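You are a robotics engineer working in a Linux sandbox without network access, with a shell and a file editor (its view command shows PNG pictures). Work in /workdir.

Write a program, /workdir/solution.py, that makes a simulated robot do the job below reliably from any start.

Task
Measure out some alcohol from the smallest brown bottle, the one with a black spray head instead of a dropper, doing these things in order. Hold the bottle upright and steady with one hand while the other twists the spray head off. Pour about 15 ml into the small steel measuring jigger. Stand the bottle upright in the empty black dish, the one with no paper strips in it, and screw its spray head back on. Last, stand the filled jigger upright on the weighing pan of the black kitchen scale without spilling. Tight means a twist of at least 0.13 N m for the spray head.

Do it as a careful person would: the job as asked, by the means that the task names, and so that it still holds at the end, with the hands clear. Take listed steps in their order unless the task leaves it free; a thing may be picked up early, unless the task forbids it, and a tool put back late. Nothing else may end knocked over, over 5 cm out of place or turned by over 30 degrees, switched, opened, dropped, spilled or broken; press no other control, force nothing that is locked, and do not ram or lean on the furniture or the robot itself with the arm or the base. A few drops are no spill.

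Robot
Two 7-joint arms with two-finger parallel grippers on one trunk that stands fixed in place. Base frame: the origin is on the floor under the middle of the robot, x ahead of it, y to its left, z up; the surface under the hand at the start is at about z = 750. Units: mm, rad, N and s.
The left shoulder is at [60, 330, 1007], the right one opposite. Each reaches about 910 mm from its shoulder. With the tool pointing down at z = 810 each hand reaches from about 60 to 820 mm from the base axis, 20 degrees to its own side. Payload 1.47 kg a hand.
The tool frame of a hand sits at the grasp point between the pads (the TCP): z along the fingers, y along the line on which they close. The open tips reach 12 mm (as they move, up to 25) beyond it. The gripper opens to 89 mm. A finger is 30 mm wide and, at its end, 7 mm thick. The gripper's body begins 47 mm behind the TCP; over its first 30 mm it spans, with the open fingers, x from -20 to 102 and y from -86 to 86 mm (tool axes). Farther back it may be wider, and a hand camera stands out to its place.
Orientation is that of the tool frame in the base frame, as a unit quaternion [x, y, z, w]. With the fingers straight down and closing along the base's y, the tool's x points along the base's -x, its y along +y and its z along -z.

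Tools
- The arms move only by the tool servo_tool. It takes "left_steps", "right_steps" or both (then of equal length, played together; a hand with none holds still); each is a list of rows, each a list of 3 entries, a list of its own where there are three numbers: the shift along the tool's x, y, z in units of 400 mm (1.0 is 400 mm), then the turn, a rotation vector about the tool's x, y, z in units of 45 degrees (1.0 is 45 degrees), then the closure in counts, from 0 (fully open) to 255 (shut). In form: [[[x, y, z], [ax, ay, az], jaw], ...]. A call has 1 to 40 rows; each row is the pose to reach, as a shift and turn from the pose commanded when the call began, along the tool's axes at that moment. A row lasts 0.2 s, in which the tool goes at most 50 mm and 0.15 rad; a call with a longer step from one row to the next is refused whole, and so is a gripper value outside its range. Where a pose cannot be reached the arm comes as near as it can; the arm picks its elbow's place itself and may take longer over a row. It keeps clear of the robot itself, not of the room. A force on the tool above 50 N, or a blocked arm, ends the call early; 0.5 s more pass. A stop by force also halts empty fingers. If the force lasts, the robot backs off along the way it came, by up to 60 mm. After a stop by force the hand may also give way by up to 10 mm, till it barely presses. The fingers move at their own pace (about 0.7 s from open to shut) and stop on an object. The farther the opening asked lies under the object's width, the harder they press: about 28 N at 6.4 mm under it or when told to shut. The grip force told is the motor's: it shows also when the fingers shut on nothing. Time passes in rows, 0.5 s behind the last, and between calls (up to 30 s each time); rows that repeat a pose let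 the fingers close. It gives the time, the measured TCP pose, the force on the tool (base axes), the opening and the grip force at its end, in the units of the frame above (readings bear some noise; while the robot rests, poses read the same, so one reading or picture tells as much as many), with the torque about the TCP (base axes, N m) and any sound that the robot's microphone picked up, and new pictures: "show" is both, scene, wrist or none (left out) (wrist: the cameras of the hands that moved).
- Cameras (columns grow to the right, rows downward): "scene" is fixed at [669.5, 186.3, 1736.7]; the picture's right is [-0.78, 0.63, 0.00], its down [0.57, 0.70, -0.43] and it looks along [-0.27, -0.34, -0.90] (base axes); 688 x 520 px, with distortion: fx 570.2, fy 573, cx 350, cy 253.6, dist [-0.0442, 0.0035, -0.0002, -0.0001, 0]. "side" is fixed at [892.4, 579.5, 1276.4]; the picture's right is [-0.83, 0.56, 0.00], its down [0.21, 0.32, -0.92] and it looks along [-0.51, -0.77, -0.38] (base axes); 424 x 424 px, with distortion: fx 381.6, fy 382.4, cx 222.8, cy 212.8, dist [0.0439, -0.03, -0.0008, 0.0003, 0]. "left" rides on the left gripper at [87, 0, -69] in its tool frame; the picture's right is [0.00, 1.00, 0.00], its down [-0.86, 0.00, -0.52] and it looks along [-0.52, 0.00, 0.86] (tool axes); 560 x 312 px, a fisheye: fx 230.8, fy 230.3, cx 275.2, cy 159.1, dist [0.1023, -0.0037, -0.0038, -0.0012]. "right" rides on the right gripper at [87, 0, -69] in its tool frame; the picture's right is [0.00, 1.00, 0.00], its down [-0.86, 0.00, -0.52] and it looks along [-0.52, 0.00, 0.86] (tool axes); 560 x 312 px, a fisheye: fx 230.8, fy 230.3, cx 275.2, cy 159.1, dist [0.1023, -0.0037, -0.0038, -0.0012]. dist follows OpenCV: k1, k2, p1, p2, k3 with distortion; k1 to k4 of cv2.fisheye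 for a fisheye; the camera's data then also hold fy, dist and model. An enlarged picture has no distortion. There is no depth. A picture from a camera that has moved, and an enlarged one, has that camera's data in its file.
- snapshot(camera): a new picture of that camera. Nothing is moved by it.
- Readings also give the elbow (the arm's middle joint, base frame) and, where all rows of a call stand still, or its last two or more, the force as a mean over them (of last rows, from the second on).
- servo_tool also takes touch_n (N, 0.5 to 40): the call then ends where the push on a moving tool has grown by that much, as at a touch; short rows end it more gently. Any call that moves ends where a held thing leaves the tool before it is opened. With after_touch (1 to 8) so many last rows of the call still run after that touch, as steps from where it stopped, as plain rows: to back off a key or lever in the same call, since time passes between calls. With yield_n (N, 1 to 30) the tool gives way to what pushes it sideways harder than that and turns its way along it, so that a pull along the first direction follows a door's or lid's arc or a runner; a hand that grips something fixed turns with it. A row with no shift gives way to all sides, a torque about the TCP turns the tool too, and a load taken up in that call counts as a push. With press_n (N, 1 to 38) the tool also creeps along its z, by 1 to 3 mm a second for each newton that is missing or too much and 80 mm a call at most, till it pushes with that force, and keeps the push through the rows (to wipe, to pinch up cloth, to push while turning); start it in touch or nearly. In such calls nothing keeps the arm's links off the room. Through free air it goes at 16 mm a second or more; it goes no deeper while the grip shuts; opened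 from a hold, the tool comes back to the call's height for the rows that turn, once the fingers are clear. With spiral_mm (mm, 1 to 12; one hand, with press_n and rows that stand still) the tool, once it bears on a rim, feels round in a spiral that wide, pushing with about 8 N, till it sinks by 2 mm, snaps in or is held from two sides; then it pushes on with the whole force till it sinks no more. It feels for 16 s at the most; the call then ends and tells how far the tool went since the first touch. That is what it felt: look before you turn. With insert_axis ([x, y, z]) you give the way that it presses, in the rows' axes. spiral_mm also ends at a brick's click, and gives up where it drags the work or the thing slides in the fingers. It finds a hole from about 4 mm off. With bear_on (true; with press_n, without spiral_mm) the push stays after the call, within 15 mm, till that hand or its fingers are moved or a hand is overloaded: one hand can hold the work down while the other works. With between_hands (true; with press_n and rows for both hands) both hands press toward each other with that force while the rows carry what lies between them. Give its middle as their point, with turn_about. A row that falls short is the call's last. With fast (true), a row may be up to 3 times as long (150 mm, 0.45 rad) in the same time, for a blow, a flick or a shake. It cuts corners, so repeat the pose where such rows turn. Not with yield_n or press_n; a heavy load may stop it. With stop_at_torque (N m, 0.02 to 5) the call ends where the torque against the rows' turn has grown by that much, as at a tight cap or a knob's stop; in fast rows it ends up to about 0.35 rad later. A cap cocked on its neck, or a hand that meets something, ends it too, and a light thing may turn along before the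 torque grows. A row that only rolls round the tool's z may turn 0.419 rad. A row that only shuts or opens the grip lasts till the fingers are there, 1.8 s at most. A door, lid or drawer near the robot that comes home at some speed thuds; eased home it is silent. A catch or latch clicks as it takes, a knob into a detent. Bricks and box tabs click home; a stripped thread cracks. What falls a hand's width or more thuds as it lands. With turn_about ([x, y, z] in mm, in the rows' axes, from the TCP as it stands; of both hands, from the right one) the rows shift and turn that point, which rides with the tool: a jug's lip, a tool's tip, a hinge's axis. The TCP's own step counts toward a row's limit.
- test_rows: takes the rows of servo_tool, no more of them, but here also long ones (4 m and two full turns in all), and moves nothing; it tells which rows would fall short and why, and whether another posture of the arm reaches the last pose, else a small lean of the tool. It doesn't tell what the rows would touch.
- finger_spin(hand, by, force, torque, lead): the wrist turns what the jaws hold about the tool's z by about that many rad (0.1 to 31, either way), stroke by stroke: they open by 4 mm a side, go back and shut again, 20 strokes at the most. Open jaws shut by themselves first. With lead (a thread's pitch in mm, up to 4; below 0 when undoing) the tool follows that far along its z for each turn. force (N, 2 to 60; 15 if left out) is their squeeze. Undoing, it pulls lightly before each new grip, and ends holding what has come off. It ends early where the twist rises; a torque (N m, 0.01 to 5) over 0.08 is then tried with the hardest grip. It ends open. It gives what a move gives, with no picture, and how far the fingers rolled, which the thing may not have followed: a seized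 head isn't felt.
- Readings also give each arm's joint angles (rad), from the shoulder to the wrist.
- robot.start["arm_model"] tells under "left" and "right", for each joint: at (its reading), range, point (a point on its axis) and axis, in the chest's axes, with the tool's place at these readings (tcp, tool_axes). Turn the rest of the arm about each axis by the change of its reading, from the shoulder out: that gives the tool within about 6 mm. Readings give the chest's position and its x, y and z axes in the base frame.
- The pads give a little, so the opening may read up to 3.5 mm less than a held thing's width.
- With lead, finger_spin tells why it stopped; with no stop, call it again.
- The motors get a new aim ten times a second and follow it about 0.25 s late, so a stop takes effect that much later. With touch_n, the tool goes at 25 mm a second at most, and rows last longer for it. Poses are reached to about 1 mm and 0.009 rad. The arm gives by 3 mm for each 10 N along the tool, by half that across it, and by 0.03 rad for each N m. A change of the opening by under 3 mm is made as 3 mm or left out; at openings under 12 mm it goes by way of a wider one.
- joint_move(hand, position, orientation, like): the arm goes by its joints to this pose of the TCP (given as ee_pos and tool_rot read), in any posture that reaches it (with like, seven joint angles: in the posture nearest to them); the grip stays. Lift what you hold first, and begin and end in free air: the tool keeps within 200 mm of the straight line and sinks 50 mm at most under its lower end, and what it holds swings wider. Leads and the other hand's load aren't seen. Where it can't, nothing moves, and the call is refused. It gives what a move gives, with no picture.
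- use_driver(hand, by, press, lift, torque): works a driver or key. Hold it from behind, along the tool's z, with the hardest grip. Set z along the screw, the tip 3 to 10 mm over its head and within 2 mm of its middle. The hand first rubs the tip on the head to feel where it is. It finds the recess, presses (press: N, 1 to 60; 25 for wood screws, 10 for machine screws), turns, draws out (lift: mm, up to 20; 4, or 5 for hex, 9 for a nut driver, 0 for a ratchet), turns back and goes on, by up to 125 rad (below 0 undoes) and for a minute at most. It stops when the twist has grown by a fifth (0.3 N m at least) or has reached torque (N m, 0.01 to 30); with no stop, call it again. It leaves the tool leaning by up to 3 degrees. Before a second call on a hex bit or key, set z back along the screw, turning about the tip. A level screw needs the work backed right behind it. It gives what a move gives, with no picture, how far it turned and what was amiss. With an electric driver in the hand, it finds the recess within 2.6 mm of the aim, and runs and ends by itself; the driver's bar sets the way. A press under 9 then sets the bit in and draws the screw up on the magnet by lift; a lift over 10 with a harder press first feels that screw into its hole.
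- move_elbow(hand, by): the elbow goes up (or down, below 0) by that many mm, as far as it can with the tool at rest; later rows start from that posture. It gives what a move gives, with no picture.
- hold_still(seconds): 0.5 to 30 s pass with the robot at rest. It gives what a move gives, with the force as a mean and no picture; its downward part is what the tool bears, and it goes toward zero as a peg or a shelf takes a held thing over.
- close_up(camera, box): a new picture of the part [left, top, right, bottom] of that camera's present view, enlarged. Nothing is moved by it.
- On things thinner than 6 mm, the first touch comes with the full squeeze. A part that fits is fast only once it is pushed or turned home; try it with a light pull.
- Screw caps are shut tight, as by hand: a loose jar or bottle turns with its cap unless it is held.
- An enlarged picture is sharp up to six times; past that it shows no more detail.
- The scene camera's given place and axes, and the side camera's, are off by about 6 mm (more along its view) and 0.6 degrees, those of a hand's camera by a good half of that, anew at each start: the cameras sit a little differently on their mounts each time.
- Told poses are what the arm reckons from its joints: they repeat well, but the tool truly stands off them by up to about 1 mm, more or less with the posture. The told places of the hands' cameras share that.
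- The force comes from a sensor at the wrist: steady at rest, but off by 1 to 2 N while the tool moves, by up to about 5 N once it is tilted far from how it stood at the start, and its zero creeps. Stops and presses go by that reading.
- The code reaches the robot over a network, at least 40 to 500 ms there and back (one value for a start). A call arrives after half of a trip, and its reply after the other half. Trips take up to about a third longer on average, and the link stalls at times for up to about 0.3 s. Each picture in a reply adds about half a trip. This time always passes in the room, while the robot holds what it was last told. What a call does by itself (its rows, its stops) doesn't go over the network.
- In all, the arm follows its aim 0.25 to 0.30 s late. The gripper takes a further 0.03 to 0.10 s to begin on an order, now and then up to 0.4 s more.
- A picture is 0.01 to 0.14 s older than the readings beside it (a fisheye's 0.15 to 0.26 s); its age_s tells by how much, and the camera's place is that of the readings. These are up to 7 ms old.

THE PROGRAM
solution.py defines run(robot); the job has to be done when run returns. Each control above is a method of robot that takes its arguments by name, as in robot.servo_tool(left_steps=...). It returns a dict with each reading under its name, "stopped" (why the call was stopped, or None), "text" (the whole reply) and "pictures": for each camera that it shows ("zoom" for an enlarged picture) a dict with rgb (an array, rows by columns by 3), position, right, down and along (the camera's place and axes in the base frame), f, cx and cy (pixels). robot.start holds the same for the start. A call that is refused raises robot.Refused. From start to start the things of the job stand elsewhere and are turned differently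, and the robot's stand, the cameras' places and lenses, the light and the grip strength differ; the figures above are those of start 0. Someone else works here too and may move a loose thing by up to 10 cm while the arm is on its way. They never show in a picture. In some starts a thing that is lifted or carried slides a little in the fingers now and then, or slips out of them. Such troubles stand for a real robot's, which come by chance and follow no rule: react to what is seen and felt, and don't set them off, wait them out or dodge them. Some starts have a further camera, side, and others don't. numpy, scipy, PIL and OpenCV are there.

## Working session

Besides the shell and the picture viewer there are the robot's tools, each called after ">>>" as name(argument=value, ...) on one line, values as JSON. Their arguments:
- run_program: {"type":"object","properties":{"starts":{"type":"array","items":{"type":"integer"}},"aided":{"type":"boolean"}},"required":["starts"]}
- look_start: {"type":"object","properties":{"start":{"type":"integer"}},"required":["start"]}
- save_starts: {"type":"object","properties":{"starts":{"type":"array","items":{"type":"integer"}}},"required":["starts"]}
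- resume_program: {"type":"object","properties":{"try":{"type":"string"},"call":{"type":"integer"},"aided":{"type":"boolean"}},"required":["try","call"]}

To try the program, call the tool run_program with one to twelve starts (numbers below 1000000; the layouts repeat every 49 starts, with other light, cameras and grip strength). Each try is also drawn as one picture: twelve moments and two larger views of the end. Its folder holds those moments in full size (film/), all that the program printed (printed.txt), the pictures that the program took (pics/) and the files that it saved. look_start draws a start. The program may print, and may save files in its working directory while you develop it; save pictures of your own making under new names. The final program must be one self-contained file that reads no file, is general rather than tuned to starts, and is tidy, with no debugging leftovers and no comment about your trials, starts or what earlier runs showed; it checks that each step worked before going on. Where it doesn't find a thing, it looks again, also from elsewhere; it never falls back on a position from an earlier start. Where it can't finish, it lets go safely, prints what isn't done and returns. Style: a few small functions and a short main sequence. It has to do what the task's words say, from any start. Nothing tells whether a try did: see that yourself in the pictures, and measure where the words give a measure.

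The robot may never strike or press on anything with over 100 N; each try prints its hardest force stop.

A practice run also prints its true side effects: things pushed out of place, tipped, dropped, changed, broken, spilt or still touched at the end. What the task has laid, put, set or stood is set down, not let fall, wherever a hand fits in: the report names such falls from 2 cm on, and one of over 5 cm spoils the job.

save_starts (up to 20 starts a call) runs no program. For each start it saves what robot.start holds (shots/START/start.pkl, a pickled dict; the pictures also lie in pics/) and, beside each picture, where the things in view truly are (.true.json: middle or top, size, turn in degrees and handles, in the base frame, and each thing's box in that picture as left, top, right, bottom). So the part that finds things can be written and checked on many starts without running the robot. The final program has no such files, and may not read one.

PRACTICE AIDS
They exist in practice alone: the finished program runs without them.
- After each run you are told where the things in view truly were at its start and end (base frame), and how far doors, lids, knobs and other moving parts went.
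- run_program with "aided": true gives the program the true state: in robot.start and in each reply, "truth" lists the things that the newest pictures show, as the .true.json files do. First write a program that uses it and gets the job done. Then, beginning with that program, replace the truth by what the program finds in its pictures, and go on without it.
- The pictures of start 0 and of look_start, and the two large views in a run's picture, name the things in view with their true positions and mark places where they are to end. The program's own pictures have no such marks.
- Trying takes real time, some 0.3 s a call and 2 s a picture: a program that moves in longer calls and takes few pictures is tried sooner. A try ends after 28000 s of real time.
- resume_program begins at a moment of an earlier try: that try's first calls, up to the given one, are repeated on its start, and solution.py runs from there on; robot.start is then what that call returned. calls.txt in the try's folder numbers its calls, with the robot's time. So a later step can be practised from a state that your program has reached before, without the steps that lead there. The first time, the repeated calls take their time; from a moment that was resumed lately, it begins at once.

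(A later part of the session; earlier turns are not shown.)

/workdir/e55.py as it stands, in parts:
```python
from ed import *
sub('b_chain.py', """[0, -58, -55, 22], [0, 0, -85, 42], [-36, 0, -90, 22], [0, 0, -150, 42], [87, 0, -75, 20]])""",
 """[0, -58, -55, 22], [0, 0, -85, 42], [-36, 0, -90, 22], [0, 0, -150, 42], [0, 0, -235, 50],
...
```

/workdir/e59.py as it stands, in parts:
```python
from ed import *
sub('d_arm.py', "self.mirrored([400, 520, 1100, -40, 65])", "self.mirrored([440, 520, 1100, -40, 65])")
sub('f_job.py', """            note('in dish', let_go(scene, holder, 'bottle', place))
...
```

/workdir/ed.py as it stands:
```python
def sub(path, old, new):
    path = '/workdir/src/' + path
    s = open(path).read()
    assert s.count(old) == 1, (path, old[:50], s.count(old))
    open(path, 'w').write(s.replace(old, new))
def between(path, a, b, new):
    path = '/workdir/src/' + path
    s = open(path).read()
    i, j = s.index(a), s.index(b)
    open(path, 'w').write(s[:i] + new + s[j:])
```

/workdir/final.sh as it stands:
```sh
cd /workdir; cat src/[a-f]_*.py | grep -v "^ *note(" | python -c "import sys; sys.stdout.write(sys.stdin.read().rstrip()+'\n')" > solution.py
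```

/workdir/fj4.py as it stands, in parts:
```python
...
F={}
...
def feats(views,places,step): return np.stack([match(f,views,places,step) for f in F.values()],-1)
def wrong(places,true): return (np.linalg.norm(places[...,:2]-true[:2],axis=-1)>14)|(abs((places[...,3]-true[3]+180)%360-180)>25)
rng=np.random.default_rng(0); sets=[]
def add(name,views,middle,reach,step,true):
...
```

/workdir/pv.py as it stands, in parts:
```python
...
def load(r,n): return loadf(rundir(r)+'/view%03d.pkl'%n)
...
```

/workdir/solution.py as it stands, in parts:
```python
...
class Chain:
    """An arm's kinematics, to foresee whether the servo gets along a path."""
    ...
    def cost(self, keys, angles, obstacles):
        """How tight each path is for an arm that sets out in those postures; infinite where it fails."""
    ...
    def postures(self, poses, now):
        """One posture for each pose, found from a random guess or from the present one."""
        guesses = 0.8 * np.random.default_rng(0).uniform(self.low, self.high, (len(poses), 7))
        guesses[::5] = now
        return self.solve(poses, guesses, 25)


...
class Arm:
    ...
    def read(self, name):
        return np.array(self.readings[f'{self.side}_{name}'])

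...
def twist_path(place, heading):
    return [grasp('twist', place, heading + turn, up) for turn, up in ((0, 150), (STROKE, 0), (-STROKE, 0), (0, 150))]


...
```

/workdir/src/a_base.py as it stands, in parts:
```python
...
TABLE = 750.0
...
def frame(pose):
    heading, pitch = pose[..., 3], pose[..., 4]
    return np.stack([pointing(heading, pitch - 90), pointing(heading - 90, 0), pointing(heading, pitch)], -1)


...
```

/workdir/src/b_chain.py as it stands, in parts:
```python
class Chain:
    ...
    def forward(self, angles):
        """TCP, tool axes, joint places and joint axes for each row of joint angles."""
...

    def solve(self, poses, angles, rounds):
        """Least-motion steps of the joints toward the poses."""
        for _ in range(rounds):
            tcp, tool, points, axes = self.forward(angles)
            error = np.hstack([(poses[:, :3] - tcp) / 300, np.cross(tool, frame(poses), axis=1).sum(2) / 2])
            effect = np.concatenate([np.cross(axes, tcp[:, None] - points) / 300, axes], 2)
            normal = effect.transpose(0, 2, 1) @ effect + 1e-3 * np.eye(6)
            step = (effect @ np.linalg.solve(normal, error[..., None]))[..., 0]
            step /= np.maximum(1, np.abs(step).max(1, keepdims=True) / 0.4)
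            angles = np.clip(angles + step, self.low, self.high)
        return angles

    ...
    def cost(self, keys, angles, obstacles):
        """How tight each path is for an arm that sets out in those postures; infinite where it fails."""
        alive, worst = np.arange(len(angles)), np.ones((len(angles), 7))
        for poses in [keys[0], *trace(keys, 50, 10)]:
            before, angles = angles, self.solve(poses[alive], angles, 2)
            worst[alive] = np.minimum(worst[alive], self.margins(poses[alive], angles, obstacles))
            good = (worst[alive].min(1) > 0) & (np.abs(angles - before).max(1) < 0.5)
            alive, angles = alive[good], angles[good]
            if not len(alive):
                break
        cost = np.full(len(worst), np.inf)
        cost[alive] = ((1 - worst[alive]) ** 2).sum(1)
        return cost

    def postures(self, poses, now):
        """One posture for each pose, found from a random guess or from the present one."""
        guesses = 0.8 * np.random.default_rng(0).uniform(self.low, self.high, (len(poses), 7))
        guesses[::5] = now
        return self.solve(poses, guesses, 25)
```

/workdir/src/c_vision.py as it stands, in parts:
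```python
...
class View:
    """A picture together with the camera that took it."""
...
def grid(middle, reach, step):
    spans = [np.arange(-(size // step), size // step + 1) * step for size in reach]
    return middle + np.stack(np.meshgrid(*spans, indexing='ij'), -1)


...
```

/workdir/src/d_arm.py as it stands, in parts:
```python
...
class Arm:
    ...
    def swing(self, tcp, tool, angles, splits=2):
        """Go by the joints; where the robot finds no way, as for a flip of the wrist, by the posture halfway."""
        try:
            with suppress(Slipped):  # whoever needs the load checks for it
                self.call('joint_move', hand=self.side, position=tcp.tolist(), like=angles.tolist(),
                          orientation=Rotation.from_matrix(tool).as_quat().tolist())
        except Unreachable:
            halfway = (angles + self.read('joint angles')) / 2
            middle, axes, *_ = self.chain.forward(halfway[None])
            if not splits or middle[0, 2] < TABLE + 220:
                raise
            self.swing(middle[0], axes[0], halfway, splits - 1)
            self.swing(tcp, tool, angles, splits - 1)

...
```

```bash
cd /workdir && sh final.sh && cp solution.py /tmp/cur.py && cp solution_076.py solution.py && cat > t46.py <<'E'
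import pickle,time,sys
exec(open('/tmp/cur.py').read())
np.set_printoptions(precision=1, suppress=True, linewidth=220)
start=pickle.load(open('shots/3/start.pkl','rb'))
ch=Chain(start,'right'); now=np.array(start['right_joint angles'])
trials=np.arange(-180,72,9)
print('        ',' '.join('%4d'%t for t in trials))
for place in [(259,-131),(278,42),(305,-89),(322,-226),(345,-387),(429,-212),(390,-200),(273,-42),(499,-128)]:
  for n in (30,300):
    t=time.time()
    keys=twist_path(np.array([*place,755.,0]),np.repeat(trials,n))
    ang=ch.postures(keys[0],now)
    c=ch.cost(keys,ang,[])+np.where(ang[:,5]<0,np.inf,0)
    print('%4d%5d'%place,' '.join('%4.1f'%v for v in c.reshape(-1,n).min(1)),'%.1fs'%(time.time()-t))
E
python t46.py
```

```text
         -180 -171 -162 -153 -144 -135 -126 -117 -108  -99  -90  -81  -72  -63  -54  -45  -36  -27  -18   -9    0    9   18   27   36   45   54   63
 259 -131  0.6  inf  0.7  0.9  1.7  0.8  0.9  inf  0.7  0.8  0.9  1.1  inf  0.8  1.5  0.9  1.0  0.7  0.7  1.4  0.7  0.7  0.9  0.8  0.7  1.0  0.9  0.8 0.2s
 259 -131  0.6  0.6  0.6  0.6  0.6  0.7  0.8  0.7  0.7  0.7  0.7  0.7  0.7  0.7  0.7  0.7  0.7  0.7  0.6  0.6  0.7  0.7  0.6  0.7  0.6  0.6  0.6  0.6 1.5s
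 278   42  0.0  0.2  0.1  inf  inf  0.0  0.5  0.8  1.0  inf  0.7  inf  0.1  0.0  0.0  0.0  0.0  0.0  0.0  0.0  0.0  0.0  0.0  0.0  0.0  0.0  0.0  0.0 0.2s
 278   42  0.0  0.0  0.0  0.0  0.0  0.0  0.1  0.5  0.3  0.0  0.0  0.0  0.0  0.0  0.0  0.0  0.0  0.0  0.0  0.0  0.0  0.0  0.0  0.0  0.0  0.0  0.0  0.0 1.7s
 305  -89  0.0  0.2  inf  0.9  0.9  0.2  0.2  0.5  0.1  0.1  0.1  inf  0.2  0.2  0.3  0.1  0.1  0.3  0.1  0.1  0.0  0.1  0.1  0.1  0.0  0.1  0.1  0.1 0.2s
 305  -89  0.0  0.0  0.0  0.0  0.0  0.2  0.2  0.1  0.1  0.1  0.1  0.1  0.1  0.1  0.1  0.1  0.1  0.1  0.0  0.0  0.0  0.1  0.0  0.0  0.0  0.0  0.0  0.0 1.7s
 322 -226  0.7  1.1  0.7  1.0  1.5  inf  inf  inf  inf  inf  inf  inf  1.4  1.0  inf  1.8  0.6  0.7  0.9  0.9  0.6  1.1  inf  0.7  0.7  inf  0.7  0.8 0.2s
 322 -226  0.6  0.6  0.6  0.9  1.2  1.1  1.0  1.1  1.1  1.1  1.1  1.1  1.1  1.1  0.9  0.7  0.6  0.6  0.6  0.7  0.6  0.6  0.7  0.6  0.6  0.6  0.6  0.6 1.5s
 345 -387  0.7  0.5  0.6  0.7  0.8  0.7  0.5  0.9  0.8  0.6  0.9  0.5  0.5  0.5  0.6  0.6  0.6  0.5  0.6  0.5  0.5  0.7  0.5  0.8  0.5  0.5  0.5  0.5 0.2s
 345 -387  0.5  0.5  0.5  0.5  0.5  0.5  0.5  0.5  0.5  0.5  0.5  0.5  0.5  0.5  0.5  0.5  0.5  0.5  0.5  0.5  0.5  0.5  0.5  0.5  0.5  0.5  0.5  0.5 1.6s
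 429 -212  0.0  0.5  0.2  0.1  0.1  0.0  0.0  0.0  0.0  0.0  0.0  0.0  0.0  0.0  0.0  0.0  0.0  0.0  0.0  0.0  0.0  0.0  0.0  0.0  0.0  0.0  0.0  0.0 0.2s
 429 -212  0.0  0.0  0.2  0.0  0.0  0.0  0.0  0.0  0.0  0.0  0.0  0.0  0.0  0.0  0.0  0.0  0.0  0.0  0.0  0.0  0.0  0.0  0.0  0.0  0.0  0.0  0.0  0.0 1.8s
 390 -200  0.0  0.3  0.4  inf  0.2  inf  0.4  0.2  0.1  0.2  0.0  0.1  0.1  0.1  0.1  0.1  0.0  0.0  0.0  0.0  0.0  0.0  0.0  0.0  0.0  0.1  0.0  0.0 0.2s
 390 -200  0.0  0.0  0.1  0.4  0.2  0.0  0.0  0.0  0.0  0.0  0.0  0.0  0.0  0.1  0.0  0.0  0.0  0.0  0.0  0.0  0.0  0.0  0.0  0.0  0.0  0.0  0.0  0.0 1.9s
 273  -42  0.0  0.1  0.0  inf  0.9  0.0  0.4  0.6  0.0  0.1  0.0  0.0  0.1  0.0  0.1  0.0  0.1  0.1  0.0  0.1  0.0  0.0  0.0  0.1  0.0  0.0  0.0  0.0 0.2s
 273  -42  0.0  0.0  0.0  0.0  0.0  0.0  0.2  0.1  0.0  0.0  0.0  0.0  0.0  0.0  0.0  0.0  0.0  0.0  0.0  0.0  0.0  0.0  0.0  0.0  0.0  0.0  0.0  0.0 1.7s
 499 -128  0.0  0.4  inf  0.4  0.1  0.0  0.0  0.0  0.0  0.2  0.0  0.0  0.0  0.0  0.0  0.0  0.0  0.0  0.0  0.0  0.0  0.0  0.0  0.0  0.0  0.0  0.0  0.0 0.2s
 499 -128  0.0  0.0  0.2  0.4  0.1  0.0  0.0  0.0  0.0  0.0  0.0  0.0  0.0  0.0  0.0  0.0  0.0  0.0  0.0  0.0  0.0  0.0  0.0  0.0  0.0  0.0  0.0  0.0 1.8s
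```

```bash
cd /workdir && grep -n -A22 "^# neck" runs/079_start94/log.txt | sed 's/F \[.*\] Tz [-0-9.]* //' | cut -c1-200; grep -h -B3 "^# neck" runs/079_start94/log.txt | cut -c1-200; cat jm.py; grep " l joint" runs/079_start94/log.txt | sed 's/F \[.*\] Tz [-0-9.]* //' | cut -c1-120
```

```text
220:# neck bottle 0.93 [299.9 -82.9 755.    0. ] [298.8 -82.2 755.    0. ] | true [301, -84, 755, 0, 50] v42
221-# refused joint_move [ 370.   218.5 1049. ] [ 2.  -1.3 -0.8  2.2 -0.9  1.9 -2.8] it found no way there; nothing moved
222-# refused joint_move [ 370.   218.5 1049. ] [-0.7  1.7  2.5  2.1 -1.1  2.4 -2.5] it found no way there; nothing moved
223-# refused joint_move [ 370.   218.5 1049. ] [-1.   0.4  1.7  1.8  2.8 -1.4 -0.2] it found no way there; nothing moved
224-# refused joint_move [ 370.   218.5 1049. ] [ 1.8  0.3 -1.7  1.8 -2.8 -1.4 -1. ] it found no way there; nothing moved
225-149 258.6 l joint [ 667.3  457.6 1284.9 -143.8  169.9] w 22.1 q [ 1.6  0.4 -2.1  1.9 -1.   0.  -1.4]   bottle[300, -84, 755, 0, 50] head[701, 479, 1257, 81, 134]
226-# refused joint_move [ 370.   218.5 1049. ] [ 1.8  0.3 -1.7  1.8 -2.8 -1.4 -1. ] it found no way there; nothing moved
227-# refused joint_move [ 604.6  181.6 1143.9] [ 1.7  0.4 -1.9  1.9 -1.9 -0.7 -1.2] it found no way there; nothing moved
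228-# refused joint_move [ 370.   218.5 1049. ] [-1.3 -0.1  1.6  1.8 -3.  -1.3 -0.7] it found no way there; nothing moved
229-# refused joint_move [ 611.9  191.9 1077.6] [ 0.2  0.1 -0.3  1.9 -2.  -0.6 -1. ] it found no way there; nothing moved
230-150 261.4 l joint [ 708.9  317.3 1108.  -170.8  153.4] w 22.1 q [ 0.9  0.2 -1.1  1.9 -1.5 -0.3 -1.3]   head[746, 318, 1059, 64, 118]
231-151 263.2 l joint [ 612.   191.2 1077.6  159.5  142.7] w 22.1 q [ 0.1  0.1 -0.2  1.9 -2.  -0.6 -1. ]   head[640, 172, 1018, 55, 95]
232-# refused joint_move [ 370.   218.5 1049. ] [-1.3 -0.1  1.6  1.8 -3.  -1.3 -0.7] it found no way there; nothing moved
233-152 265.3 l joint [ 470.1  158.3 1075.1  136.9  125.8] w 22.1 q [-0.5  0.   0.5  1.8 -2.5 -1.  -0.9]   head[483, 137, 1001, 37, 75]
234-# refused joint_move [ 370.   218.5 1049. ] [-1.3 -0.1  1.6  1.8 -3.  -1.3 -0.7] it found no way there; nothing moved
235-# FAILED the left arm finds no way
236-# refused joint_move [ 440.  520. 1100.] [-1.   0.3  0.4  1.4 -2.8 -1.4  1.8] it found no way there; nothing moved
237-153 268.1 l joint [ 494.1  340.2 1092.5 -129.6   85.1] w 22.1 q [-0.6  0.1  0.3  1.6 -2.6 -1.2  0.4]   head[508, 324, 1015, 32, 175]
238-154 270.6 l joint [ 440.1  520.5 1099.7  -40.    64.9] w 22.1 q [-0.9  0.3  0.2  1.4 -2.8 -1.4  1.7]   head[453, 509, 1019, 25, -101]
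239-155 277.3 l servo [440.1 519.8 980.6 -40.1  64.9] w 22.1 q [-1.   0.3  0.3  1.7 -2.7 -1.1  1.5]   head[453, 509, 900, 25, -101]
240-156 283.2 l servo [439.5 519.9 873.7 -40.1  64.9] w 0.0 q [-1.   0.4  0.3  1.9 -2.7 -0.8  1.4] stopped in row 27 (left hand): the held thing left the tool; the comma  head[432, 527, 746, 91, -131]
241-157 285.0 l servo [439.4 520.1 873.8 -40.   64.8] w 60.0 q [-1.   0.4  0.3  1.9 -2.7 -0.8  1.4]   head[431, 527, 746, 91, -133]
242-158 287.5 l servo [ 439.4  519.4 1010.2  -40.    64.8] w 60.0 q [-0.9  0.2  0.2  1.7 -2.7 -1.2  1.6]  
146 252.0 r servo [304.3 -88.8 796.6 126.3  14.8] F [ 1.2  2.1 -0.6] Tz 0.35 w 54.4 q [-1.1  1.1  1.1  2.4  0.1  0.9 -2.2]  
147 253.9 r servo [304.2 -88.7 796.7 126.3  14.8] F [ 1.1  2.2 -0.6] Tz 0.34 w 36.0 q [-1.1  1.1  1.1  2.4  0.1  0.9 -2.2]  
148 None r close 
# neck bottle 0.93 [299.9 -82.9 755.    0. ] [298.8 -82.2 755.    0. ] | true [301, -84, 755, 0, 50] v42
import glob,re,sys,pickle,numpy as np
import solution_076 as S
np.set_printoptions(precision=1,suppress=True,linewidth=200)
start=pickle.load(open('shots/0/start.pkl','rb'))
C={s[0]:S.Chain(start,s) for s in ('left','right')}
print(C['l'].low,C['l'].high)
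def vec(s): return np.array(s.split(),float)
out=[]
for d in sorted(glob.glob('runs/0[6-9]*_start*')):
    if int(d[5:8]) not in (62,64,70,75,77,79): continue
    try: L=open(d+'/log.txt').read().splitlines()
    except OSError: continue
    q={}
    for l in L:
        if l.startswith('# refused joint'):
            p,like=map(vec,re.findall(r'\[(.*?)\]',l)[:2])
            side=min('lr',key=lambda s:np.linalg.norm(C[s].forward(like[None])[0][0]-p))
            ok=0; to=like
        elif l[0]!='#' and ' q [' in l:
            side=l.split()[2]; to=vec(re.search(r'q \[(.*?)\]',l).group(1)); ok=1
            if ' joint ' not in l or side not in q: q[side]=to; continue
        else: continue
        t=np.linspace(0,1,21)[:,None]; tcp,_,pts,_=C[side].forward(q[side]+(to-q[side])*t)
        a,b=tcp[0],tcp[-1]; u=np.clip((tcp-a)@(b-a)/max((b-a)@(b-a),1),0,1)[:,None]
        dev=np.linalg.norm(tcp-a-u*(b-a),axis=1).max(); sink=min(a[2],b[2])-tcp[:,2].min()
        o='r' if side=='l' else 'l'; gap=999
        if o in q:
            def body(c,qq):
                tcp,_,pts,_=c.forward(qq); ch=np.concatenate([pts[:,[1,3,5]],tcp[:,None]],1)
                return np.concatenate([ch[:,:-1]+(ch[:,1:]-ch[:,:-1])*f for f in np.linspace(0,1,5)],1)
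            A=body(C[side],q[side]+(to-q[side])*t).reshape(-1,3); B=body(C[o],q[o][None])[0]
            gap=np.linalg.norm(A[:,None]-B,axis=2).min()
        out.append((ok,dev,sink,gap,np.abs(to-q[side]).max(),d[5:],side,q[side],to))
        if ok: q[side]=to
pickle.dump(out,open('jm.pkl','wb'))
A=np.array([o[:5] for o in out])
for name,col,bins in (('dev',1,[0,50,100,150,200,250,300,400,999]),('sink',2,[-1,10,30,50,70,100,200,999]),('gap',3,[0,100,150,200,250,300,1000]),('dq',4,[0,1,2,3,4,5,7])):
    print(name,[(b,int(((A[:,col]>=b)&(A[:,col]<c)&(A[:,0]==0)).sum()),int(((A[:,col]>=b)&(A[:,col]<c)).sum())) for b,c in zip(bins,bins[1:])])
print('refused although easy:')
for o in out:
    if not o[0] and o[1]<190 and o[2]<45: print(np.array(o[1:5]),*o[5:])
1 4.5 l joint [ 449.9  189.8 1099.8    0.1   75.1] w 88.8 q [ 0.5 -0.4 -0.1  2.1 -0.1  1.2  0.5]  
7 15.2 l joint [ 539.6  189.8 1030.1    0.2   35.1] w 88.8 q [ 0.6 -0.3 -0.4  2.5 -1.5  0.3  1.6]  
13 27.1 l joint [ 439.6  520.8 1099.9  -40.1   65. ] w 88.8 q [ 0.6 -0.7 -1.   2.  -0.2  1.3 -1. ]  
60 119.6 l joint [ 440.1  172.9 1046.7   74.7   89.8] w 88.8 q [ 1.2 -0.3 -0.7  2.  -0.2  1.3  1.9]  
91 190.0 l joint [ 440.3  520.7 1100.4  -39.8   65.1] w 22.1 q [ 1.5  0.4 -2.4  2.   0.7  1.5 -1.7]   head[453, 510, 102
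149 258.6 l joint [ 667.3  457.6 1284.9 -143.8  169.9] w 22.1 q [ 1.6  0.4 -2.1  1.9 -1.   0.  -1.4]   bottle[300, -84, 
150 261.4 l joint [ 708.9  317.3 1108.  -170.8  153.4] w 22.1 q [ 0.9  0.2 -1.1  1.9 -1.5 -0.3 -1.3]   head[746, 318, 10
151 263.2 l joint [ 612.   191.2 1077.6  159.5  142.7] w 22.1 q [ 0.1  0.1 -0.2  1.9 -2.  -0.6 -1. ]   head[640, 172, 10
152 265.3 l joint [ 470.1  158.3 1075.1  136.9  125.8] w 22.1 q [-0.5  0.   0.5  1.8 -2.5 -1.  -0.9]   head[483, 137, 10
153 268.1 l joint [ 494.1  340.2 1092.5 -129.6   85.1] w 22.1 q [-0.6  0.1  0.3  1.6 -2.6 -1.2  0.4]   head[508, 324, 10
154 270.6 l joint [ 440.1  520.5 1099.7  -40.    64.9] w 22.1 q [-0.9  0.3  0.2  1.4 -2.8 -1.4  1.7]   head[453, 509, 10
160 290.3 l joint [ 439.5  519.8 1100.1  -40.    64.8] w 88.8 q [-0.9  0.2  0.2  1.4 -2.8 -1.4  1.7]  
```

```bash
cd /workdir && cat > jm2.py <<'E'
import pickle,numpy as np
np.set_printoptions(precision=1,suppress=True,linewidth=200)
out=pickle.load(open('jm.pkl','rb'))
def cls(o): 
    a,b=o[7],o[8]
    return ('flip' if a[5]*b[5]<0 else 'same', 'sh' if a[1]*b[1]<0 else '--')
from collections import Counter
c=Counter((cls(o),o[0]) for o in out)
for k in sorted(c): print(k,c[k])
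for o in out:
    if not o[0] and o[7][5]>0.3 and o[8][5]>0.3: print(np.array(o[1:5]),*o[5:])
E
python jm2.py
```

```text
(('flip', '--'), 0) 13
(('flip', '--'), 1) 12
(('flip', 'sh'), 0) 9
(('flip', 'sh'), 1) 17
(('same', '--'), 0) 64
(('same', '--'), 1) 757
(('same', 'sh'), 0) 26
(('same', 'sh'), 1) 224
[ 57.4  21.3 193.9   2.6] 062_start72 l [-0.8 -0.6  1.4  1.9  0.6  1.3  2.2] [-2.   1.5  2.3  2.  -0.9  1.7 -0.4]
[ 30.3  27.5 193.9   1.3] 062_start72 l [-0.8 -0.6  1.4  1.9  0.6  1.3  2.2] [-1.4  0.4  1.9  2.  -0.1  1.5  0.9]
[  6.    0.  216.4   0.6] 062_start72 l [-1.1 -0.1  1.6  2.   0.3  1.4  1.5] [-1.4  0.4  1.9  2.  -0.1  1.5  0.9]
[  4.8   0.  133.2   2.4] 062_start74 r [-2.1 -0.7  0.9  2.   0.9  1.8 -2. ] [-1.9 -1.3  0.8  2.2  0.9  1.9  0.4]
[  1.3   0.  133.2   1.2] 062_start74 r [-2.  -1.1  0.8  2.1  0.9  1.9 -0.8] [-1.9 -1.3  0.8  2.2  0.9  1.9  0.4]
[  0.7   0.  153.2   0.6] 062_start74 r [-2.  -1.1  0.8  2.1  0.9  1.9 -0.8] [-1.9 -1.2  0.8  2.1  0.9  1.9 -0.2]
[157.3 139.2 143.5   3.3] 062_start74 r [-2.  -1.1  0.8  2.1  0.9  1.9 -0.8] [ 1.3  1.2 -2.3  2.2  0.8  1.9  0.4]
[125.5 119.9 143.5   1.7] 062_start74 r [-0.4  0.1 -0.7  2.1  0.9  1.9 -0.2] [ 1.3  1.2 -2.3  2.2  0.8  1.9  0.4]
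[104.7  93.1 156.2   2.3] 062_start75 r [-2.3  1.1  2.2  2.1 -0.6  1.4 -0.7] [-2.  -1.2  0.9  2.2  0.8  1.9  0.4]
[ 52.8   0.  563.4   1.9] 064_start107 r [ 0.4 -0.3  0.2  2.4 -0.7  0.5  1.1] [ 0.2  1.   0.7  0.5 -0.2  2.2  0.6]
[ 17.8   0.  538.    0.9] 064_start107 r [ 0.4  0.3  0.4  1.4 -0.4  1.4  0.9] [ 0.2  1.   0.7  0.5 -0.2  2.2  0.6]
[  4.7   0.  571.4   0.5] 064_start107 r [ 0.3  0.7  0.5  1.  -0.3  1.8  0.8] [ 0.2  1.   0.7  0.5 -0.2  2.2  0.6]
[  4.7   0.  571.4   0.5] 064_start107 r [ 0.3  0.7  0.5  1.  -0.3  1.8  0.8] [ 0.2  1.   0.7  0.5 -0.2  2.2  0.6]
[  4.    0.  602.7   0.2] 064_start107 r [ 0.3  0.8  0.5  0.7 -0.3  2.   0.7] [ 0.2  1.   0.7  0.5 -0.2  2.2  0.6]
[  0.5   0.  567.9   0.1] 064_start107 r [ 0.3  0.9  0.6  0.6 -0.2  2.1  0.6] [ 0.2  1.   0.7  0.5 -0.2  2.2  0.6]
[  1.3   0.  567.9   0.2] 064_start107 r [ 0.3  0.9  0.6  0.6 -0.2  2.1  0.6] [ 0.3  1.   0.4  0.5 -0.1  2.2  0.6]
[  1.7   0.  570.4   0.2] 064_start107 r [ 0.3  0.9  0.6  0.5 -0.2  2.1  0.6] [ 0.3  1.   0.4  0.5 -0.1  2.2  0.6]
[  0.7   0.  590.2   0.2] 064_start107 r [ 0.3  1.   0.6  0.5 -0.2  2.2  0.6] [ 0.3  1.   0.4  0.5 -0.1  2.2  0.6]
[ 87.1  59.5 346.1   2.2] 064_start112 l [ 1.2  0.5 -2.2  2.   0.8  1.6 -1.8] [ 2.3 -1.7 -0.6  2.2 -1.   2.4 -2.6]
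[ 58.2  13.8 354.8   1.1] 064_start112 l [ 1.2  0.5 -2.2  2.   0.8  1.6 -1.8] [ 1.7 -0.6 -1.4  2.1 -0.1  2.  -2.2]
[ 10.4   0.  354.8   0.6] 064_start112 l [ 1.4 -0.  -1.7  2.   0.4  1.8 -2. ] [ 1.7 -0.6 -1.4  2.1 -0.1  2.  -2.2]
[263.6 155.6 102.6   4.3] 064_start112 l [ 1.4 -0.  -1.7  2.   0.4  1.8 -2. ] [-0.8  1.7  2.6  2.1 -1.   2.5 -2.5]
[ 56.5   1.4 372.9   4. ] 064_start112 l [ 1.4 -0.  -1.7  2.   0.4  1.8 -2. ] [-0.7 -0.8  0.7  2.3  0.4  1.5  2. ]
[ 11.3   2.2 394.2   2. ] 064_start112 l [ 1.4 -0.  -1.7  2.   0.4  1.8 -2. ] [ 0.3 -0.4 -0.5  2.2  0.4  1.7 -0. ]
[  4.2   3.6 404.4   1. ] 064_start112 l [ 1.4 -0.  -1.7  2.   0.4  1.8 -2. ] [ 0.8 -0.2 -1.1  2.1  0.4  1.7 -1. ]
[  6.9   0.  225.5   2.6] 070_start118 r [-2.2 -0.8  1.   1.9  1.   1.8 -1.9] [-1.5 -0.8  0.9  2.1  0.6  1.6  0.7]
[193.5  50.3 181.9   2.5] 070_start122 l [-1.9  1.3  2.2  2.  -0.9  1.7 -0.4] [ 0.2  0.7  1.3  2.  -2.2  1.4  2.1]
[211.1 105.3 195.7   2.7] 070_start122 l [-1.9  1.3  2.2  2.  -0.9  1.7 -0.4] [ 0.8  0.4  0.5  2.  -1.9  1.   2.2]
[261.9   0.  162.7   2.7] 070_start122 l [-1.9  1.3  2.2  2.  -0.9  1.7 -0.4] [-1.5 -0.4  2.7  1.9 -1.7  0.7  2.3]
[ 97.2   0.  158.9   1.4] 070_start122 l [-1.6  0.5  2.4  1.9 -1.3  1.2  0.9] [-1.5 -0.4  2.7  1.9 -1.7  0.7  2.3]
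[ 36.8   0.  155.6   0.7] 070_start122 l [-1.4  0.1  2.4  1.9 -1.6  1.   1.6] [-1.5 -0.4  2.7  1.9 -1.7  0.7  2.3]
[ 32.4   0.  168.    2.7] 070_start122 l [-1.4  0.1  2.4  1.9 -1.6  1.   1.6] [ 1.3  0.3 -0.1  1.9 -1.8  0.8  2.3]
[ 17.6   0.  168.    1.3] 070_start122 l [ 0.   0.2  1.1  1.9 -1.7  0.9  1.9] [ 1.3  0.3 -0.1  1.9 -1.8  0.8  2.3]
[  3.9   0.  180.1   0.7] 070_start122 l [ 0.   0.2  1.1  1.9 -1.7  0.9  1.9] [ 0.7  0.3  0.5  1.9 -1.8  0.9  2.1]
[112.   96.8 170.5   2.2] 070_start122 l [ 0.   0.2  1.1  1.9 -1.7  0.9  1.9] [ 2.1  0.6 -1.1  1.9 -1.6  0.5  2.3]
[150.4   0.  152.7   1.8] 070_start123 r [-0.2 -0.3 -0.4  2.   0.3  1.3 -1.4] [-1.9 -1.2  0.9  2.1  0.9  1.9  0.4]
[ 27.5   0.  151.6   0.9] 070_start123 r [-1.1 -0.8  0.3  2.1  0.6  1.6 -0.5] [-1.9 -1.2  0.9  2.1  0.9  1.9  0.4]
[  7.6   0.  151.6   0.4] 070_start123 r [-1.5 -1.   0.6  2.1  0.7  1.7 -0. ] [-1.9 -1.2  0.9  2.1  0.9  1.9  0.4]
[154.1 135.  142.9   2.8] 070_start123 r [-1.5 -1.   0.6  2.1  0.7  1.7 -0. ] [ 1.3  1.2 -2.2  2.1  0.8  1.9  0.5]
[ 94.6  90.8 142.9   1.4] 070_start123 r [-0.1  0.1 -0.8  2.1  0.8  1.8  0.2] [ 1.3  1.2 -2.2  2.1  0.8  1.9  0.5]
[133.  115.6 168.9   1.7] 070_start124 r [ 0.3 -0.4 -0.8  2.   0.1  1.2 -1.2] [ 1.2  1.1 -2.2  2.1  0.8  1.8  0.5]
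[197.1   0.  146.1   2.3] 070_start124 r [ 0.3 -0.4 -0.8  2.   0.1  1.2 -1.2] [-2.  -1.2  0.9  2.1  0.9  1.9  0.4]
[ 39.8   0.  146.1   1.1] 070_start124 r [-0.9 -0.8  0.1  2.1  0.5  1.6 -0.4] [-2.  -1.2  0.9  2.1  0.9  1.9  0.4]
[ 12.2   0.  146.1   0.6] 070_start124 r [-1.4 -1.   0.5  2.1  0.6  1.7  0.1] [-2.  -1.2  0.9  2.1  0.9  1.9  0.4]
[105.2 102.4 231.5   2. ] 075_start136 r [ 1.5  0.4 -2.4  2.   0.7  1.5 -1.7] [ 2.  -1.6 -0.6  2.2 -0.9  2.3 -2.5]
[ 65.   12.6 223.1   1. ] 075_start136 r [ 1.5  0.4 -2.4  2.   0.7  1.5 -1.7] [ 1.8 -0.6 -1.5  2.1 -0.1  1.9 -2.1]
[ 57.3  46.  478.4   1.3] 075_start148 r [ 0.4 -0.3  0.5  2.4 -1.2  0.9  2. ] [ 1.2  0.7 -0.8  1.6 -1.1  0.8  2. ]
[138.6 127.1 324.5   1.8] 077_start45 l [ 1.8  0.3 -2.6  2.   0.6  1.4 -1.6] [ 2.1 -1.4 -0.8  2.2 -0.9  2.  -2.6]
[364.4 307.1 109.3   5.1] 077_start45 l [ 1.8  0.3 -2.6  2.   0.6  1.4 -1.6] [-0.8  1.6  2.5  2.1 -1.   2.3 -2.4]
[161.5 137.6 150.4   3.2] 079_start92 r [ 1.8 -1.3 -0.8  2.2 -0.8  2.   0.9] [-1.4  1.3  2.4  2.2 -0.8  1.9  0.9]
[134.    0.  150.4   1.6] 079_start92 r [ 1.8 -1.3 -0.8  2.2 -0.8  2.   0.9] [ 0.2 -0.   0.8  2.2 -0.8  1.9  0.9]
[ 25.    0.  150.4   0.8] 079_start92 r [ 0.9 -0.7  0.   2.2 -0.8  1.9  0.9] [ 0.2 -0.   0.8  2.2 -0.8  1.9  0.9]
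[129.  116.1 384.6   1.7] 079_start94 l [ 1.5  0.4 -2.4  2.   0.7  1.5 -1.7] [ 2.  -1.3 -0.8  2.2 -0.9  1.9 -2.8]
[352.9 271.3 136.2   4.9] 079_start94 l [ 1.5  0.4 -2.4  2.   0.7  1.5 -1.7] [-0.7  1.7  2.5  2.1 -1.1  2.4 -2.5]
```

```bash
cd /workdir && head -12 pv.py | cut -c1-200; cat fj3.py | head -40; ls -la /tmp/fj4* 2>/dev/null; free -g | head -2
```

```text
"""saved views: load(run,n); python pv.py 30_0 v1 v2 ... -> v/a.png"""
import glob,pickle,sys,os
exec(''.join(open(f).read() for f in sorted(glob.glob('/workdir/src/[a-f]_*.py'))))
def note(*a,**k): pass
np.set_printoptions(precision=2,suppress=True,linewidth=200)
def rundir(r): return glob.glob('/workdir/runs/%03d_start%s'%(int(r.split('_')[0]),r.split('_')[1]))[0]
def loadf(f):
    w,t,p=pickle.load(open(f,'rb')); return w,t,[View(a,b) for a,b in p]
def load(r,n): return loadf(rundir(r)+'/view%03d.pkl'%n)
def allviews(runs,word):
    for r in runs:
        for d in sorted(glob.glob('/workdir/runs/%03d_*'%r),key=lambda d:int(d.split('start')[1])):
exec(open('pv.py').read().split("if __name__")[0])
data=pickle.load(open('fj.pkl','rb'))
def outl(part,n=1,ends=True):
    walls = [(0, 19.7 * part, 32, 12.5 * part, 3*n), (32, 12.5 * part, 85, 19.7 * part, 5*n)]
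    return fallen(round_outline(walls, [(0, 19.7, -50, 50, 3), (85, 19.7, 130, 230, 3)] if ends else []), 19.7, 36)
def waist(v,p,g):
    out=[]
    for dz in (-1.5,1.5):
        ax=frame(np.c_[p,np.zeros(len(p))])[:,:,2]; c=p[:,:3]+UP*19.7+(32+dz-36)*ax
        e=v.eye-c; e-=(e*ax).sum(1,keepdims=True)*ax; e/=np.linalg.norm(e,axis=1,keepdims=True); s=np.cross(ax,e)
        a=np.radians(np.linspace(-50,50,7))[:,None]; P=c[:,None]+12.5*(e[:,None]*np.cos(a)+s[:,None]*np.sin(a))
        out.append(v.contrast(P,np.sign(dz)*ax[:,None]+0*P,1.5,GREY))
    return np.hstack(out)
absedge=lambda v,p,g: np.hstack([fallen_jigger(v,p,g),against(outl(1),GREY)(v,p,g),against(outl(0.45,1,False),-GREY)(v,p,3),waist(v,p,g)])
poses={}; pos=[]; neg=[]; rough=[]
for n,w,t,p in data:
    if w[0]!='fine' or abs(t[3]-90)>8: continue
    v=View(*p[0]); key=(n.split(':')[0],tuple(t[:2]))
    if distance(w[3],t)<25:
        yaw=np.arange(0,360,2.); c=np.array([t[0]+.5,t[1]+.5*np.sign(t[1]),TABLE])
        pl=np.c_[c-6.5*pointing(yaw,0),yaw]; pl=(pl[:,None]+grid(np.zeros(4),[3,3,0,0],1.5).reshape(-1,4)).reshape(-1,4); s=match(absedge,[v],pl,1.5); best=pl[s.argmax()]
        flip=np.r_[best[:3]+13*pointing(best[3],0),best[3]+180]
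        sharp=lambda v,p,g: np.hstack([abs(against(outl(1,3),2*BLUE)(v,p,g)),waist(v,p,g),waist(v,p,g)])
        s,best=max([fit(sharp,v,b,[5,5,0,10],(1,0.5)) for b in (best,flip)],key=lambda x:x[0])
        if key not in poses or sum(k==key for k,*_ in pos)<2: pos.append((key,n,p,best))
        poses.setdefault(key,best)
    elif distance(w[3],t)>60: neg.append((n,p,w[3]))
for n,w,t,p in data:
    key=(n.split(':')[0],tuple(t[:2]))
    if w[0]=='rough' and key in poses: rough.append((n,p,poses[key]))
pickle.dump((pos,neg,rough),open('fj3.pkl','wb')); print(len(pos),len(neg),len(rough))
ims=[]
for key,n,p,pl in pos:
    v=View(*p[0]); z=np.arange(-12,98,1.); u=np.arange(-32,33,1.)
    ax=pointing(pl[3],0); foot=pl[:3]+UP*19.7-36*ax; side=np.cross(ax,v.eye-foot); side/=np.linalg.norm(side)
    P=foot+z[:,None,None]*ax+u[None,:,None]*side
    im=np.dstack([v.sample(c,P) for c in cv2.split(v.rgb)]); ims.append(np.nan_to_num(im)[::-1])
ims.append(np.exp(np.mean(np.log(np.array(ims)+20),0))-20)
sheet([cv2.resize(i[...,::-1].astype(np.uint8),None,fx=1.5,fy=1.5) for i in ims],cols=17)
               total        used        free      shared  buff/cache   available
Mem:               3           0           3           0           0           3
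```

```bash
cd /workdir && mkdir -p /tmp/fj5 && python - <<'E'
s=open('fj4.py').read()
s=s[:s.index("rng=np.random")]
s+='''
for k in ('w0.35salmon','w0.55salmon','w1salmon','alongs'): del F[k]
rng=np.random.default_rng(0)
def add(tag,name,views,middle,reach,step,true):
    pl=grid(np.array([*middle[:2],TABLE,0]),[reach,reach,0,180],step)[:,:,:,::(2 if step<6 else 1)].reshape(-1,4)
    X=feats(views,pl,step).astype(np.float16)
    pickle.dump((name,step,pl.astype(np.float32),X,true),open(f'/tmp/fj5/{tag}.pkl','wb'))
if __name__=='__main__':
    jobs=[]
    for i,(key,n,p,true) in enumerate(pos): jobs.append((f'p{i}',n,p[:1],true[:2]+rng.uniform(-6,6,2),18,3,true))
    for i,(n,p,pl) in enumerate(neg): jobs.append((f'n{i}',n,p[:1],pl,18,3,None))
    for i,(n,p,true) in enumerate(rough): jobs.append((f'r{i}',n,p,true[:2]+rng.uniform(-30,30,2),110,6,true))
    for tag,n,p,mid,reach,step,true in jobs[int(sys.argv[1])::2]:
        vs=[View(*q) for q in p]
        if step==6:
            for v in vs: v.rgb=v.rgb[:200]
        add(tag,n,vs,mid,reach,step,true)
'''
open('fj5.py','w').write(s)
E
export OMP_NUM_THREADS=1 OPENBLAS_NUM_THREADS=1
nohup python fj5.py 0 >/tmp/fj5_0.log 2>&1 &
nohup python fj5.py 1 >/tmp/fj5_1.log 2>&1 &
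sleep 45; ls /tmp/fj5 | wc -l; cat /tmp/fj5_*.log
```

```text
102
```

```bash
cd /workdir && python - <<'E'
from ed import *
sub('b_chain.py','''    def solve(self, poses, angles, rounds):
        """Least-motion steps of the joints toward the poses."""
        for _ in range(rounds):
            tcp, tool, points, axes = self.forward(angles)
            error = np.hstack([(poses[:, :3] - tcp) / 300, np.cross(tool, frame(poses), axis=1).sum(2) / 2])
''','''    def solve(self, due_tcp, due_tool, angles, rounds):
        """Least-motion steps of the joints toward the given TCPs and tool axes."""
        for _ in range(rounds):
            tcp, tool, points, axes = self.forward(angles)
            error = np.hstack([(due_tcp - tcp) / 300, np.cross(tool, due_tool, axis=1).sum(2) / 2])
''')
sub('b_chain.py','self.solve(poses[alive], angles, 2)','self.solve(poses[alive, :3], frame(poses[alive]), angles, 2)')
sub('b_chain.py','''        return self.solve(poses, guesses, 25)
''','''        return self.solve(poses[:, :3], frame(poses), guesses, 25)

    def between(self, start, end):
        """TCP, tool axes and joint angles halfway between two postures, with the wrist on the straight line."""
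        angles = np.array([start, end, (start + end) / 2])
        tcp, tool, points, _ = self.forward(angles)
        angles = self.solve(tcp[2:] + points[:2, 5].mean(0) - points[2, 5], tool[2:], angles[2:], 10)
        tcp, tool, *_ = self.forward(angles)
        return tcp[0], tool[0], angles[0]
''')
sub('d_arm.py','''            halfway = (angles + self.read('joint angles')) / 2
            middle, axes, *_ = self.chain.forward(halfway[None])
            if not splits or middle[0, 2] < TABLE + 220:
                raise
            self.swing(middle[0], axes[0], halfway, splits - 1)
''','''            halfway = self.chain.between(self.read('joint angles'), angles)
            if not splits or halfway[0][2] < TABLE + 220:
                raise
            self.swing(*halfway, splits - 1)
''')
E
cat > jm3.py <<'E'
exec(open('pv.py').read().split("if __name__")[0])
np.set_printoptions(precision=1,suppress=True,linewidth=200)
start=pickle.load(open('shots/0/start.pkl','rb'))
C={s[0]:Chain(start,s) for s in ('left','right')}
def ds(c,a,b):
    t=np.linspace(0,1,21)[:,None]; tcp,_,pts,_=c.forward(a+(b-a)*t)
    a,b=tcp[0],tcp[-1]; u=np.clip((tcp-a)@(b-a)/max((b-a)@(b-a),1),0,1)[:,None]
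    return np.linalg.norm(tcp-a-u*(b-a),axis=1).max(), min(a[2],b[2])-tcp[:,2].min()
for o in pickle.load(open('jm.pkl','rb')):
    if o[0] or (o[1]<200 and o[2]<50): continue
    c,a,b=C[o[6]],o[7],o[8]; m=(a+b)/2; tcp,_,h=c.between(a,b)
    print(o[5][1:].replace('_start','_'),'flip' if a[5]*b[5]<0 else '    ',np.array(o[1:3]).round(),'raw z',int(c.forward(m[None])[0][0,2]),np.array([*ds(c,a,m),*ds(c,m,b)]).round(),'proj z',int(tcp[2]),np.array([*ds(c,a,h),*ds(c,h,b)]).round(),np.abs(h-m).max().round(1))
E
OMP_NUM_THREADS=1 python jm3.py; ls /tmp/fj5 | wc -l
```

```text
62_74      [157. 139.] raw z 1022 [118.   0. 118. 115.] proj z 1173 [ 66.   0. 186. 172.] 0.7
62_74      [126. 120.] raw z 903 [12.  0. 12.  0.] proj z 1006 [63. 55. 12.  0.] 0.7
62_75      [105.  93.] raw z 936 [37.  0. 19.  0.] proj z 1045 [134. 112.  12.   0.] 0.7
64_109 flip [219.  17.] raw z 1188 [137.   7. 146.  17.] proj z 1261 [ 92.   0. 169.  22.] 0.5
64_111 flip [224.  13.] raw z 1179 [23.  0. 68. 13.] proj z 1228 [ 23.   0. 118.  27.] 0.4
64_111 flip [203.  33.] raw z 1229 [121.   0. 180.  33.] proj z 1341 [ 54.   0. 189.  25.] 0.3
64_112      [87. 59.] raw z 1001 [60. 14. 16.  0.] proj z 1106 [134.  70.  43.   0.] 0.6
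64_112      [264. 156.] raw z 852 [18.  0. 95.  3.] proj z 1245 [142.  28. 124. 115.] 1.3
64_115 flip [247.  16.] raw z 1206 [136.  11. 135.  16.] proj z 1268 [ 88.   2. 163.  22.] 0.5
64_115 flip [363. 334.] raw z 708 [127.   5.  61.   0.] proj z 1008 [201. 113.  54.  41.] 0.6
64_117 flip [219.  33.] raw z 1109 [23.  0. 63. 33.] proj z 1193 [ 26.   0. 145.  57.] 0.7
64_117      [194. 173.] raw z 922 [40.  0. 92. 40.] proj z 1082 [ 54.   0. 117. 103.] 0.9
64_117      [332.   2.] raw z 1323 [113.   0. 167.   3.] proj z 1336 [130.   0. 155.   2.] 0.2
70_122      [193.  50.] raw z 972 [45.  0. 56.  2.] proj z 986 [26.  0. 79. 22.] 0.6
70_122      [211. 105.] raw z 851 [51.  0. 53. 10.] proj z 946 [ 43.   0. 125. 119.] 1.0
70_122      [262.   0.] raw z 1245 [60.  0. 90.  0.] proj z 1086 [46.  0. 90.  0.] 0.6
70_122      [112.  97.] raw z 933 [ 8.  0. 22. 17.] proj z 1015 [ 9.  0. 61. 59.] 0.2
70_123      [154. 135.] raw z 988 [45.  0. 88. 85.] proj z 1154 [ 43.   0. 169. 156.] 0.9
70_123      [95. 91.] raw z 905 [ 9.  1. 14.  0.] proj z 993 [52. 51. 10.  0.] 0.7
70_124      [133. 116.] raw z 932 [25.  0. 16.  0.] proj z 1050 [115.  91.   7.   0.] 0.8
75_134 flip [235.  23.] raw z 1191 [135.   5. 141.  23.] proj z 1264 [ 93.   0. 161.  23.] 0.4
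75_134      [147.  51.] raw z 1135 [ 82.   0. 114.  51.] proj z 1291 [ 42.   0. 143.  34.] 0.5
75_136      [105. 102.] raw z 977 [63. 13. 27.  0.] proj z 1118 [145.  96.  36.   0.] 0.8
75_136 flip [274.   6.] raw z 1272 [154.   6. 171.   6.] proj z 1272 [149.   6. 173.   6.] 0.1
77_45      [139. 127.] raw z 922 [57.  3. 38.  0.] proj z 1086 [146. 115.  38.   0.] 0.9
77_45      [364. 307.] raw z 768 [ 80.   0. 156.   7.] proj z 1276 [226. 139. 121. 119.] 1.6
77_45 flip [275.  72.] raw z 1032 [42.  0. 58. 47.] proj z 1177 [153. 133.  77.  20.] 1.2
77_45      [364.   0.] raw z 1284 [123.   0. 169.  10.] proj z 1305 [110.   0. 173.  10.] 0.2
79_156 flip [249.  19.] raw z 1192 [141.  10. 140.  19.] proj z 1257 [ 87.   1. 164.  22.] 0.5
79_156 flip [348. 309.] raw z 730 [117.   2.  63.   0.] proj z 1017 [185.  93.  62.  48.] 0.6
79_92      [162. 138.] raw z 1028 [135.   0. 118. 116.] proj z 1174 [ 57.   0. 229. 213.] 0.8
79_94      [129. 116.] raw z 943 [45.  1. 33.  0.] proj z 1085 [128. 100.  36.   2.] 0.8
79_94      [353. 271.] raw z 776 [ 80.   0. 144.   3.] proj z 1314 [241. 136. 121.  90.] 1.7
79_94 flip [320. 148.] raw z 934 [59.  0. 75. 35.] proj z 1148 [166. 159. 116.  34.] 1.5
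79_94 flip [339.   3.] raw z 1285 [149.   5. 177.   3.] proj z 1286 [135.   5. 178.   5.] 0.3
79_94      [210.   0.] raw z 1070 [101.   2.  52.   0.] proj z 1159 [132.  23.  22.   0.] 0.8
79_96 flip [250.  19.] raw z 1149 [125.  14. 137.  19.] proj z 1221 [ 68.   1. 190.  40.] 0.6
144
```

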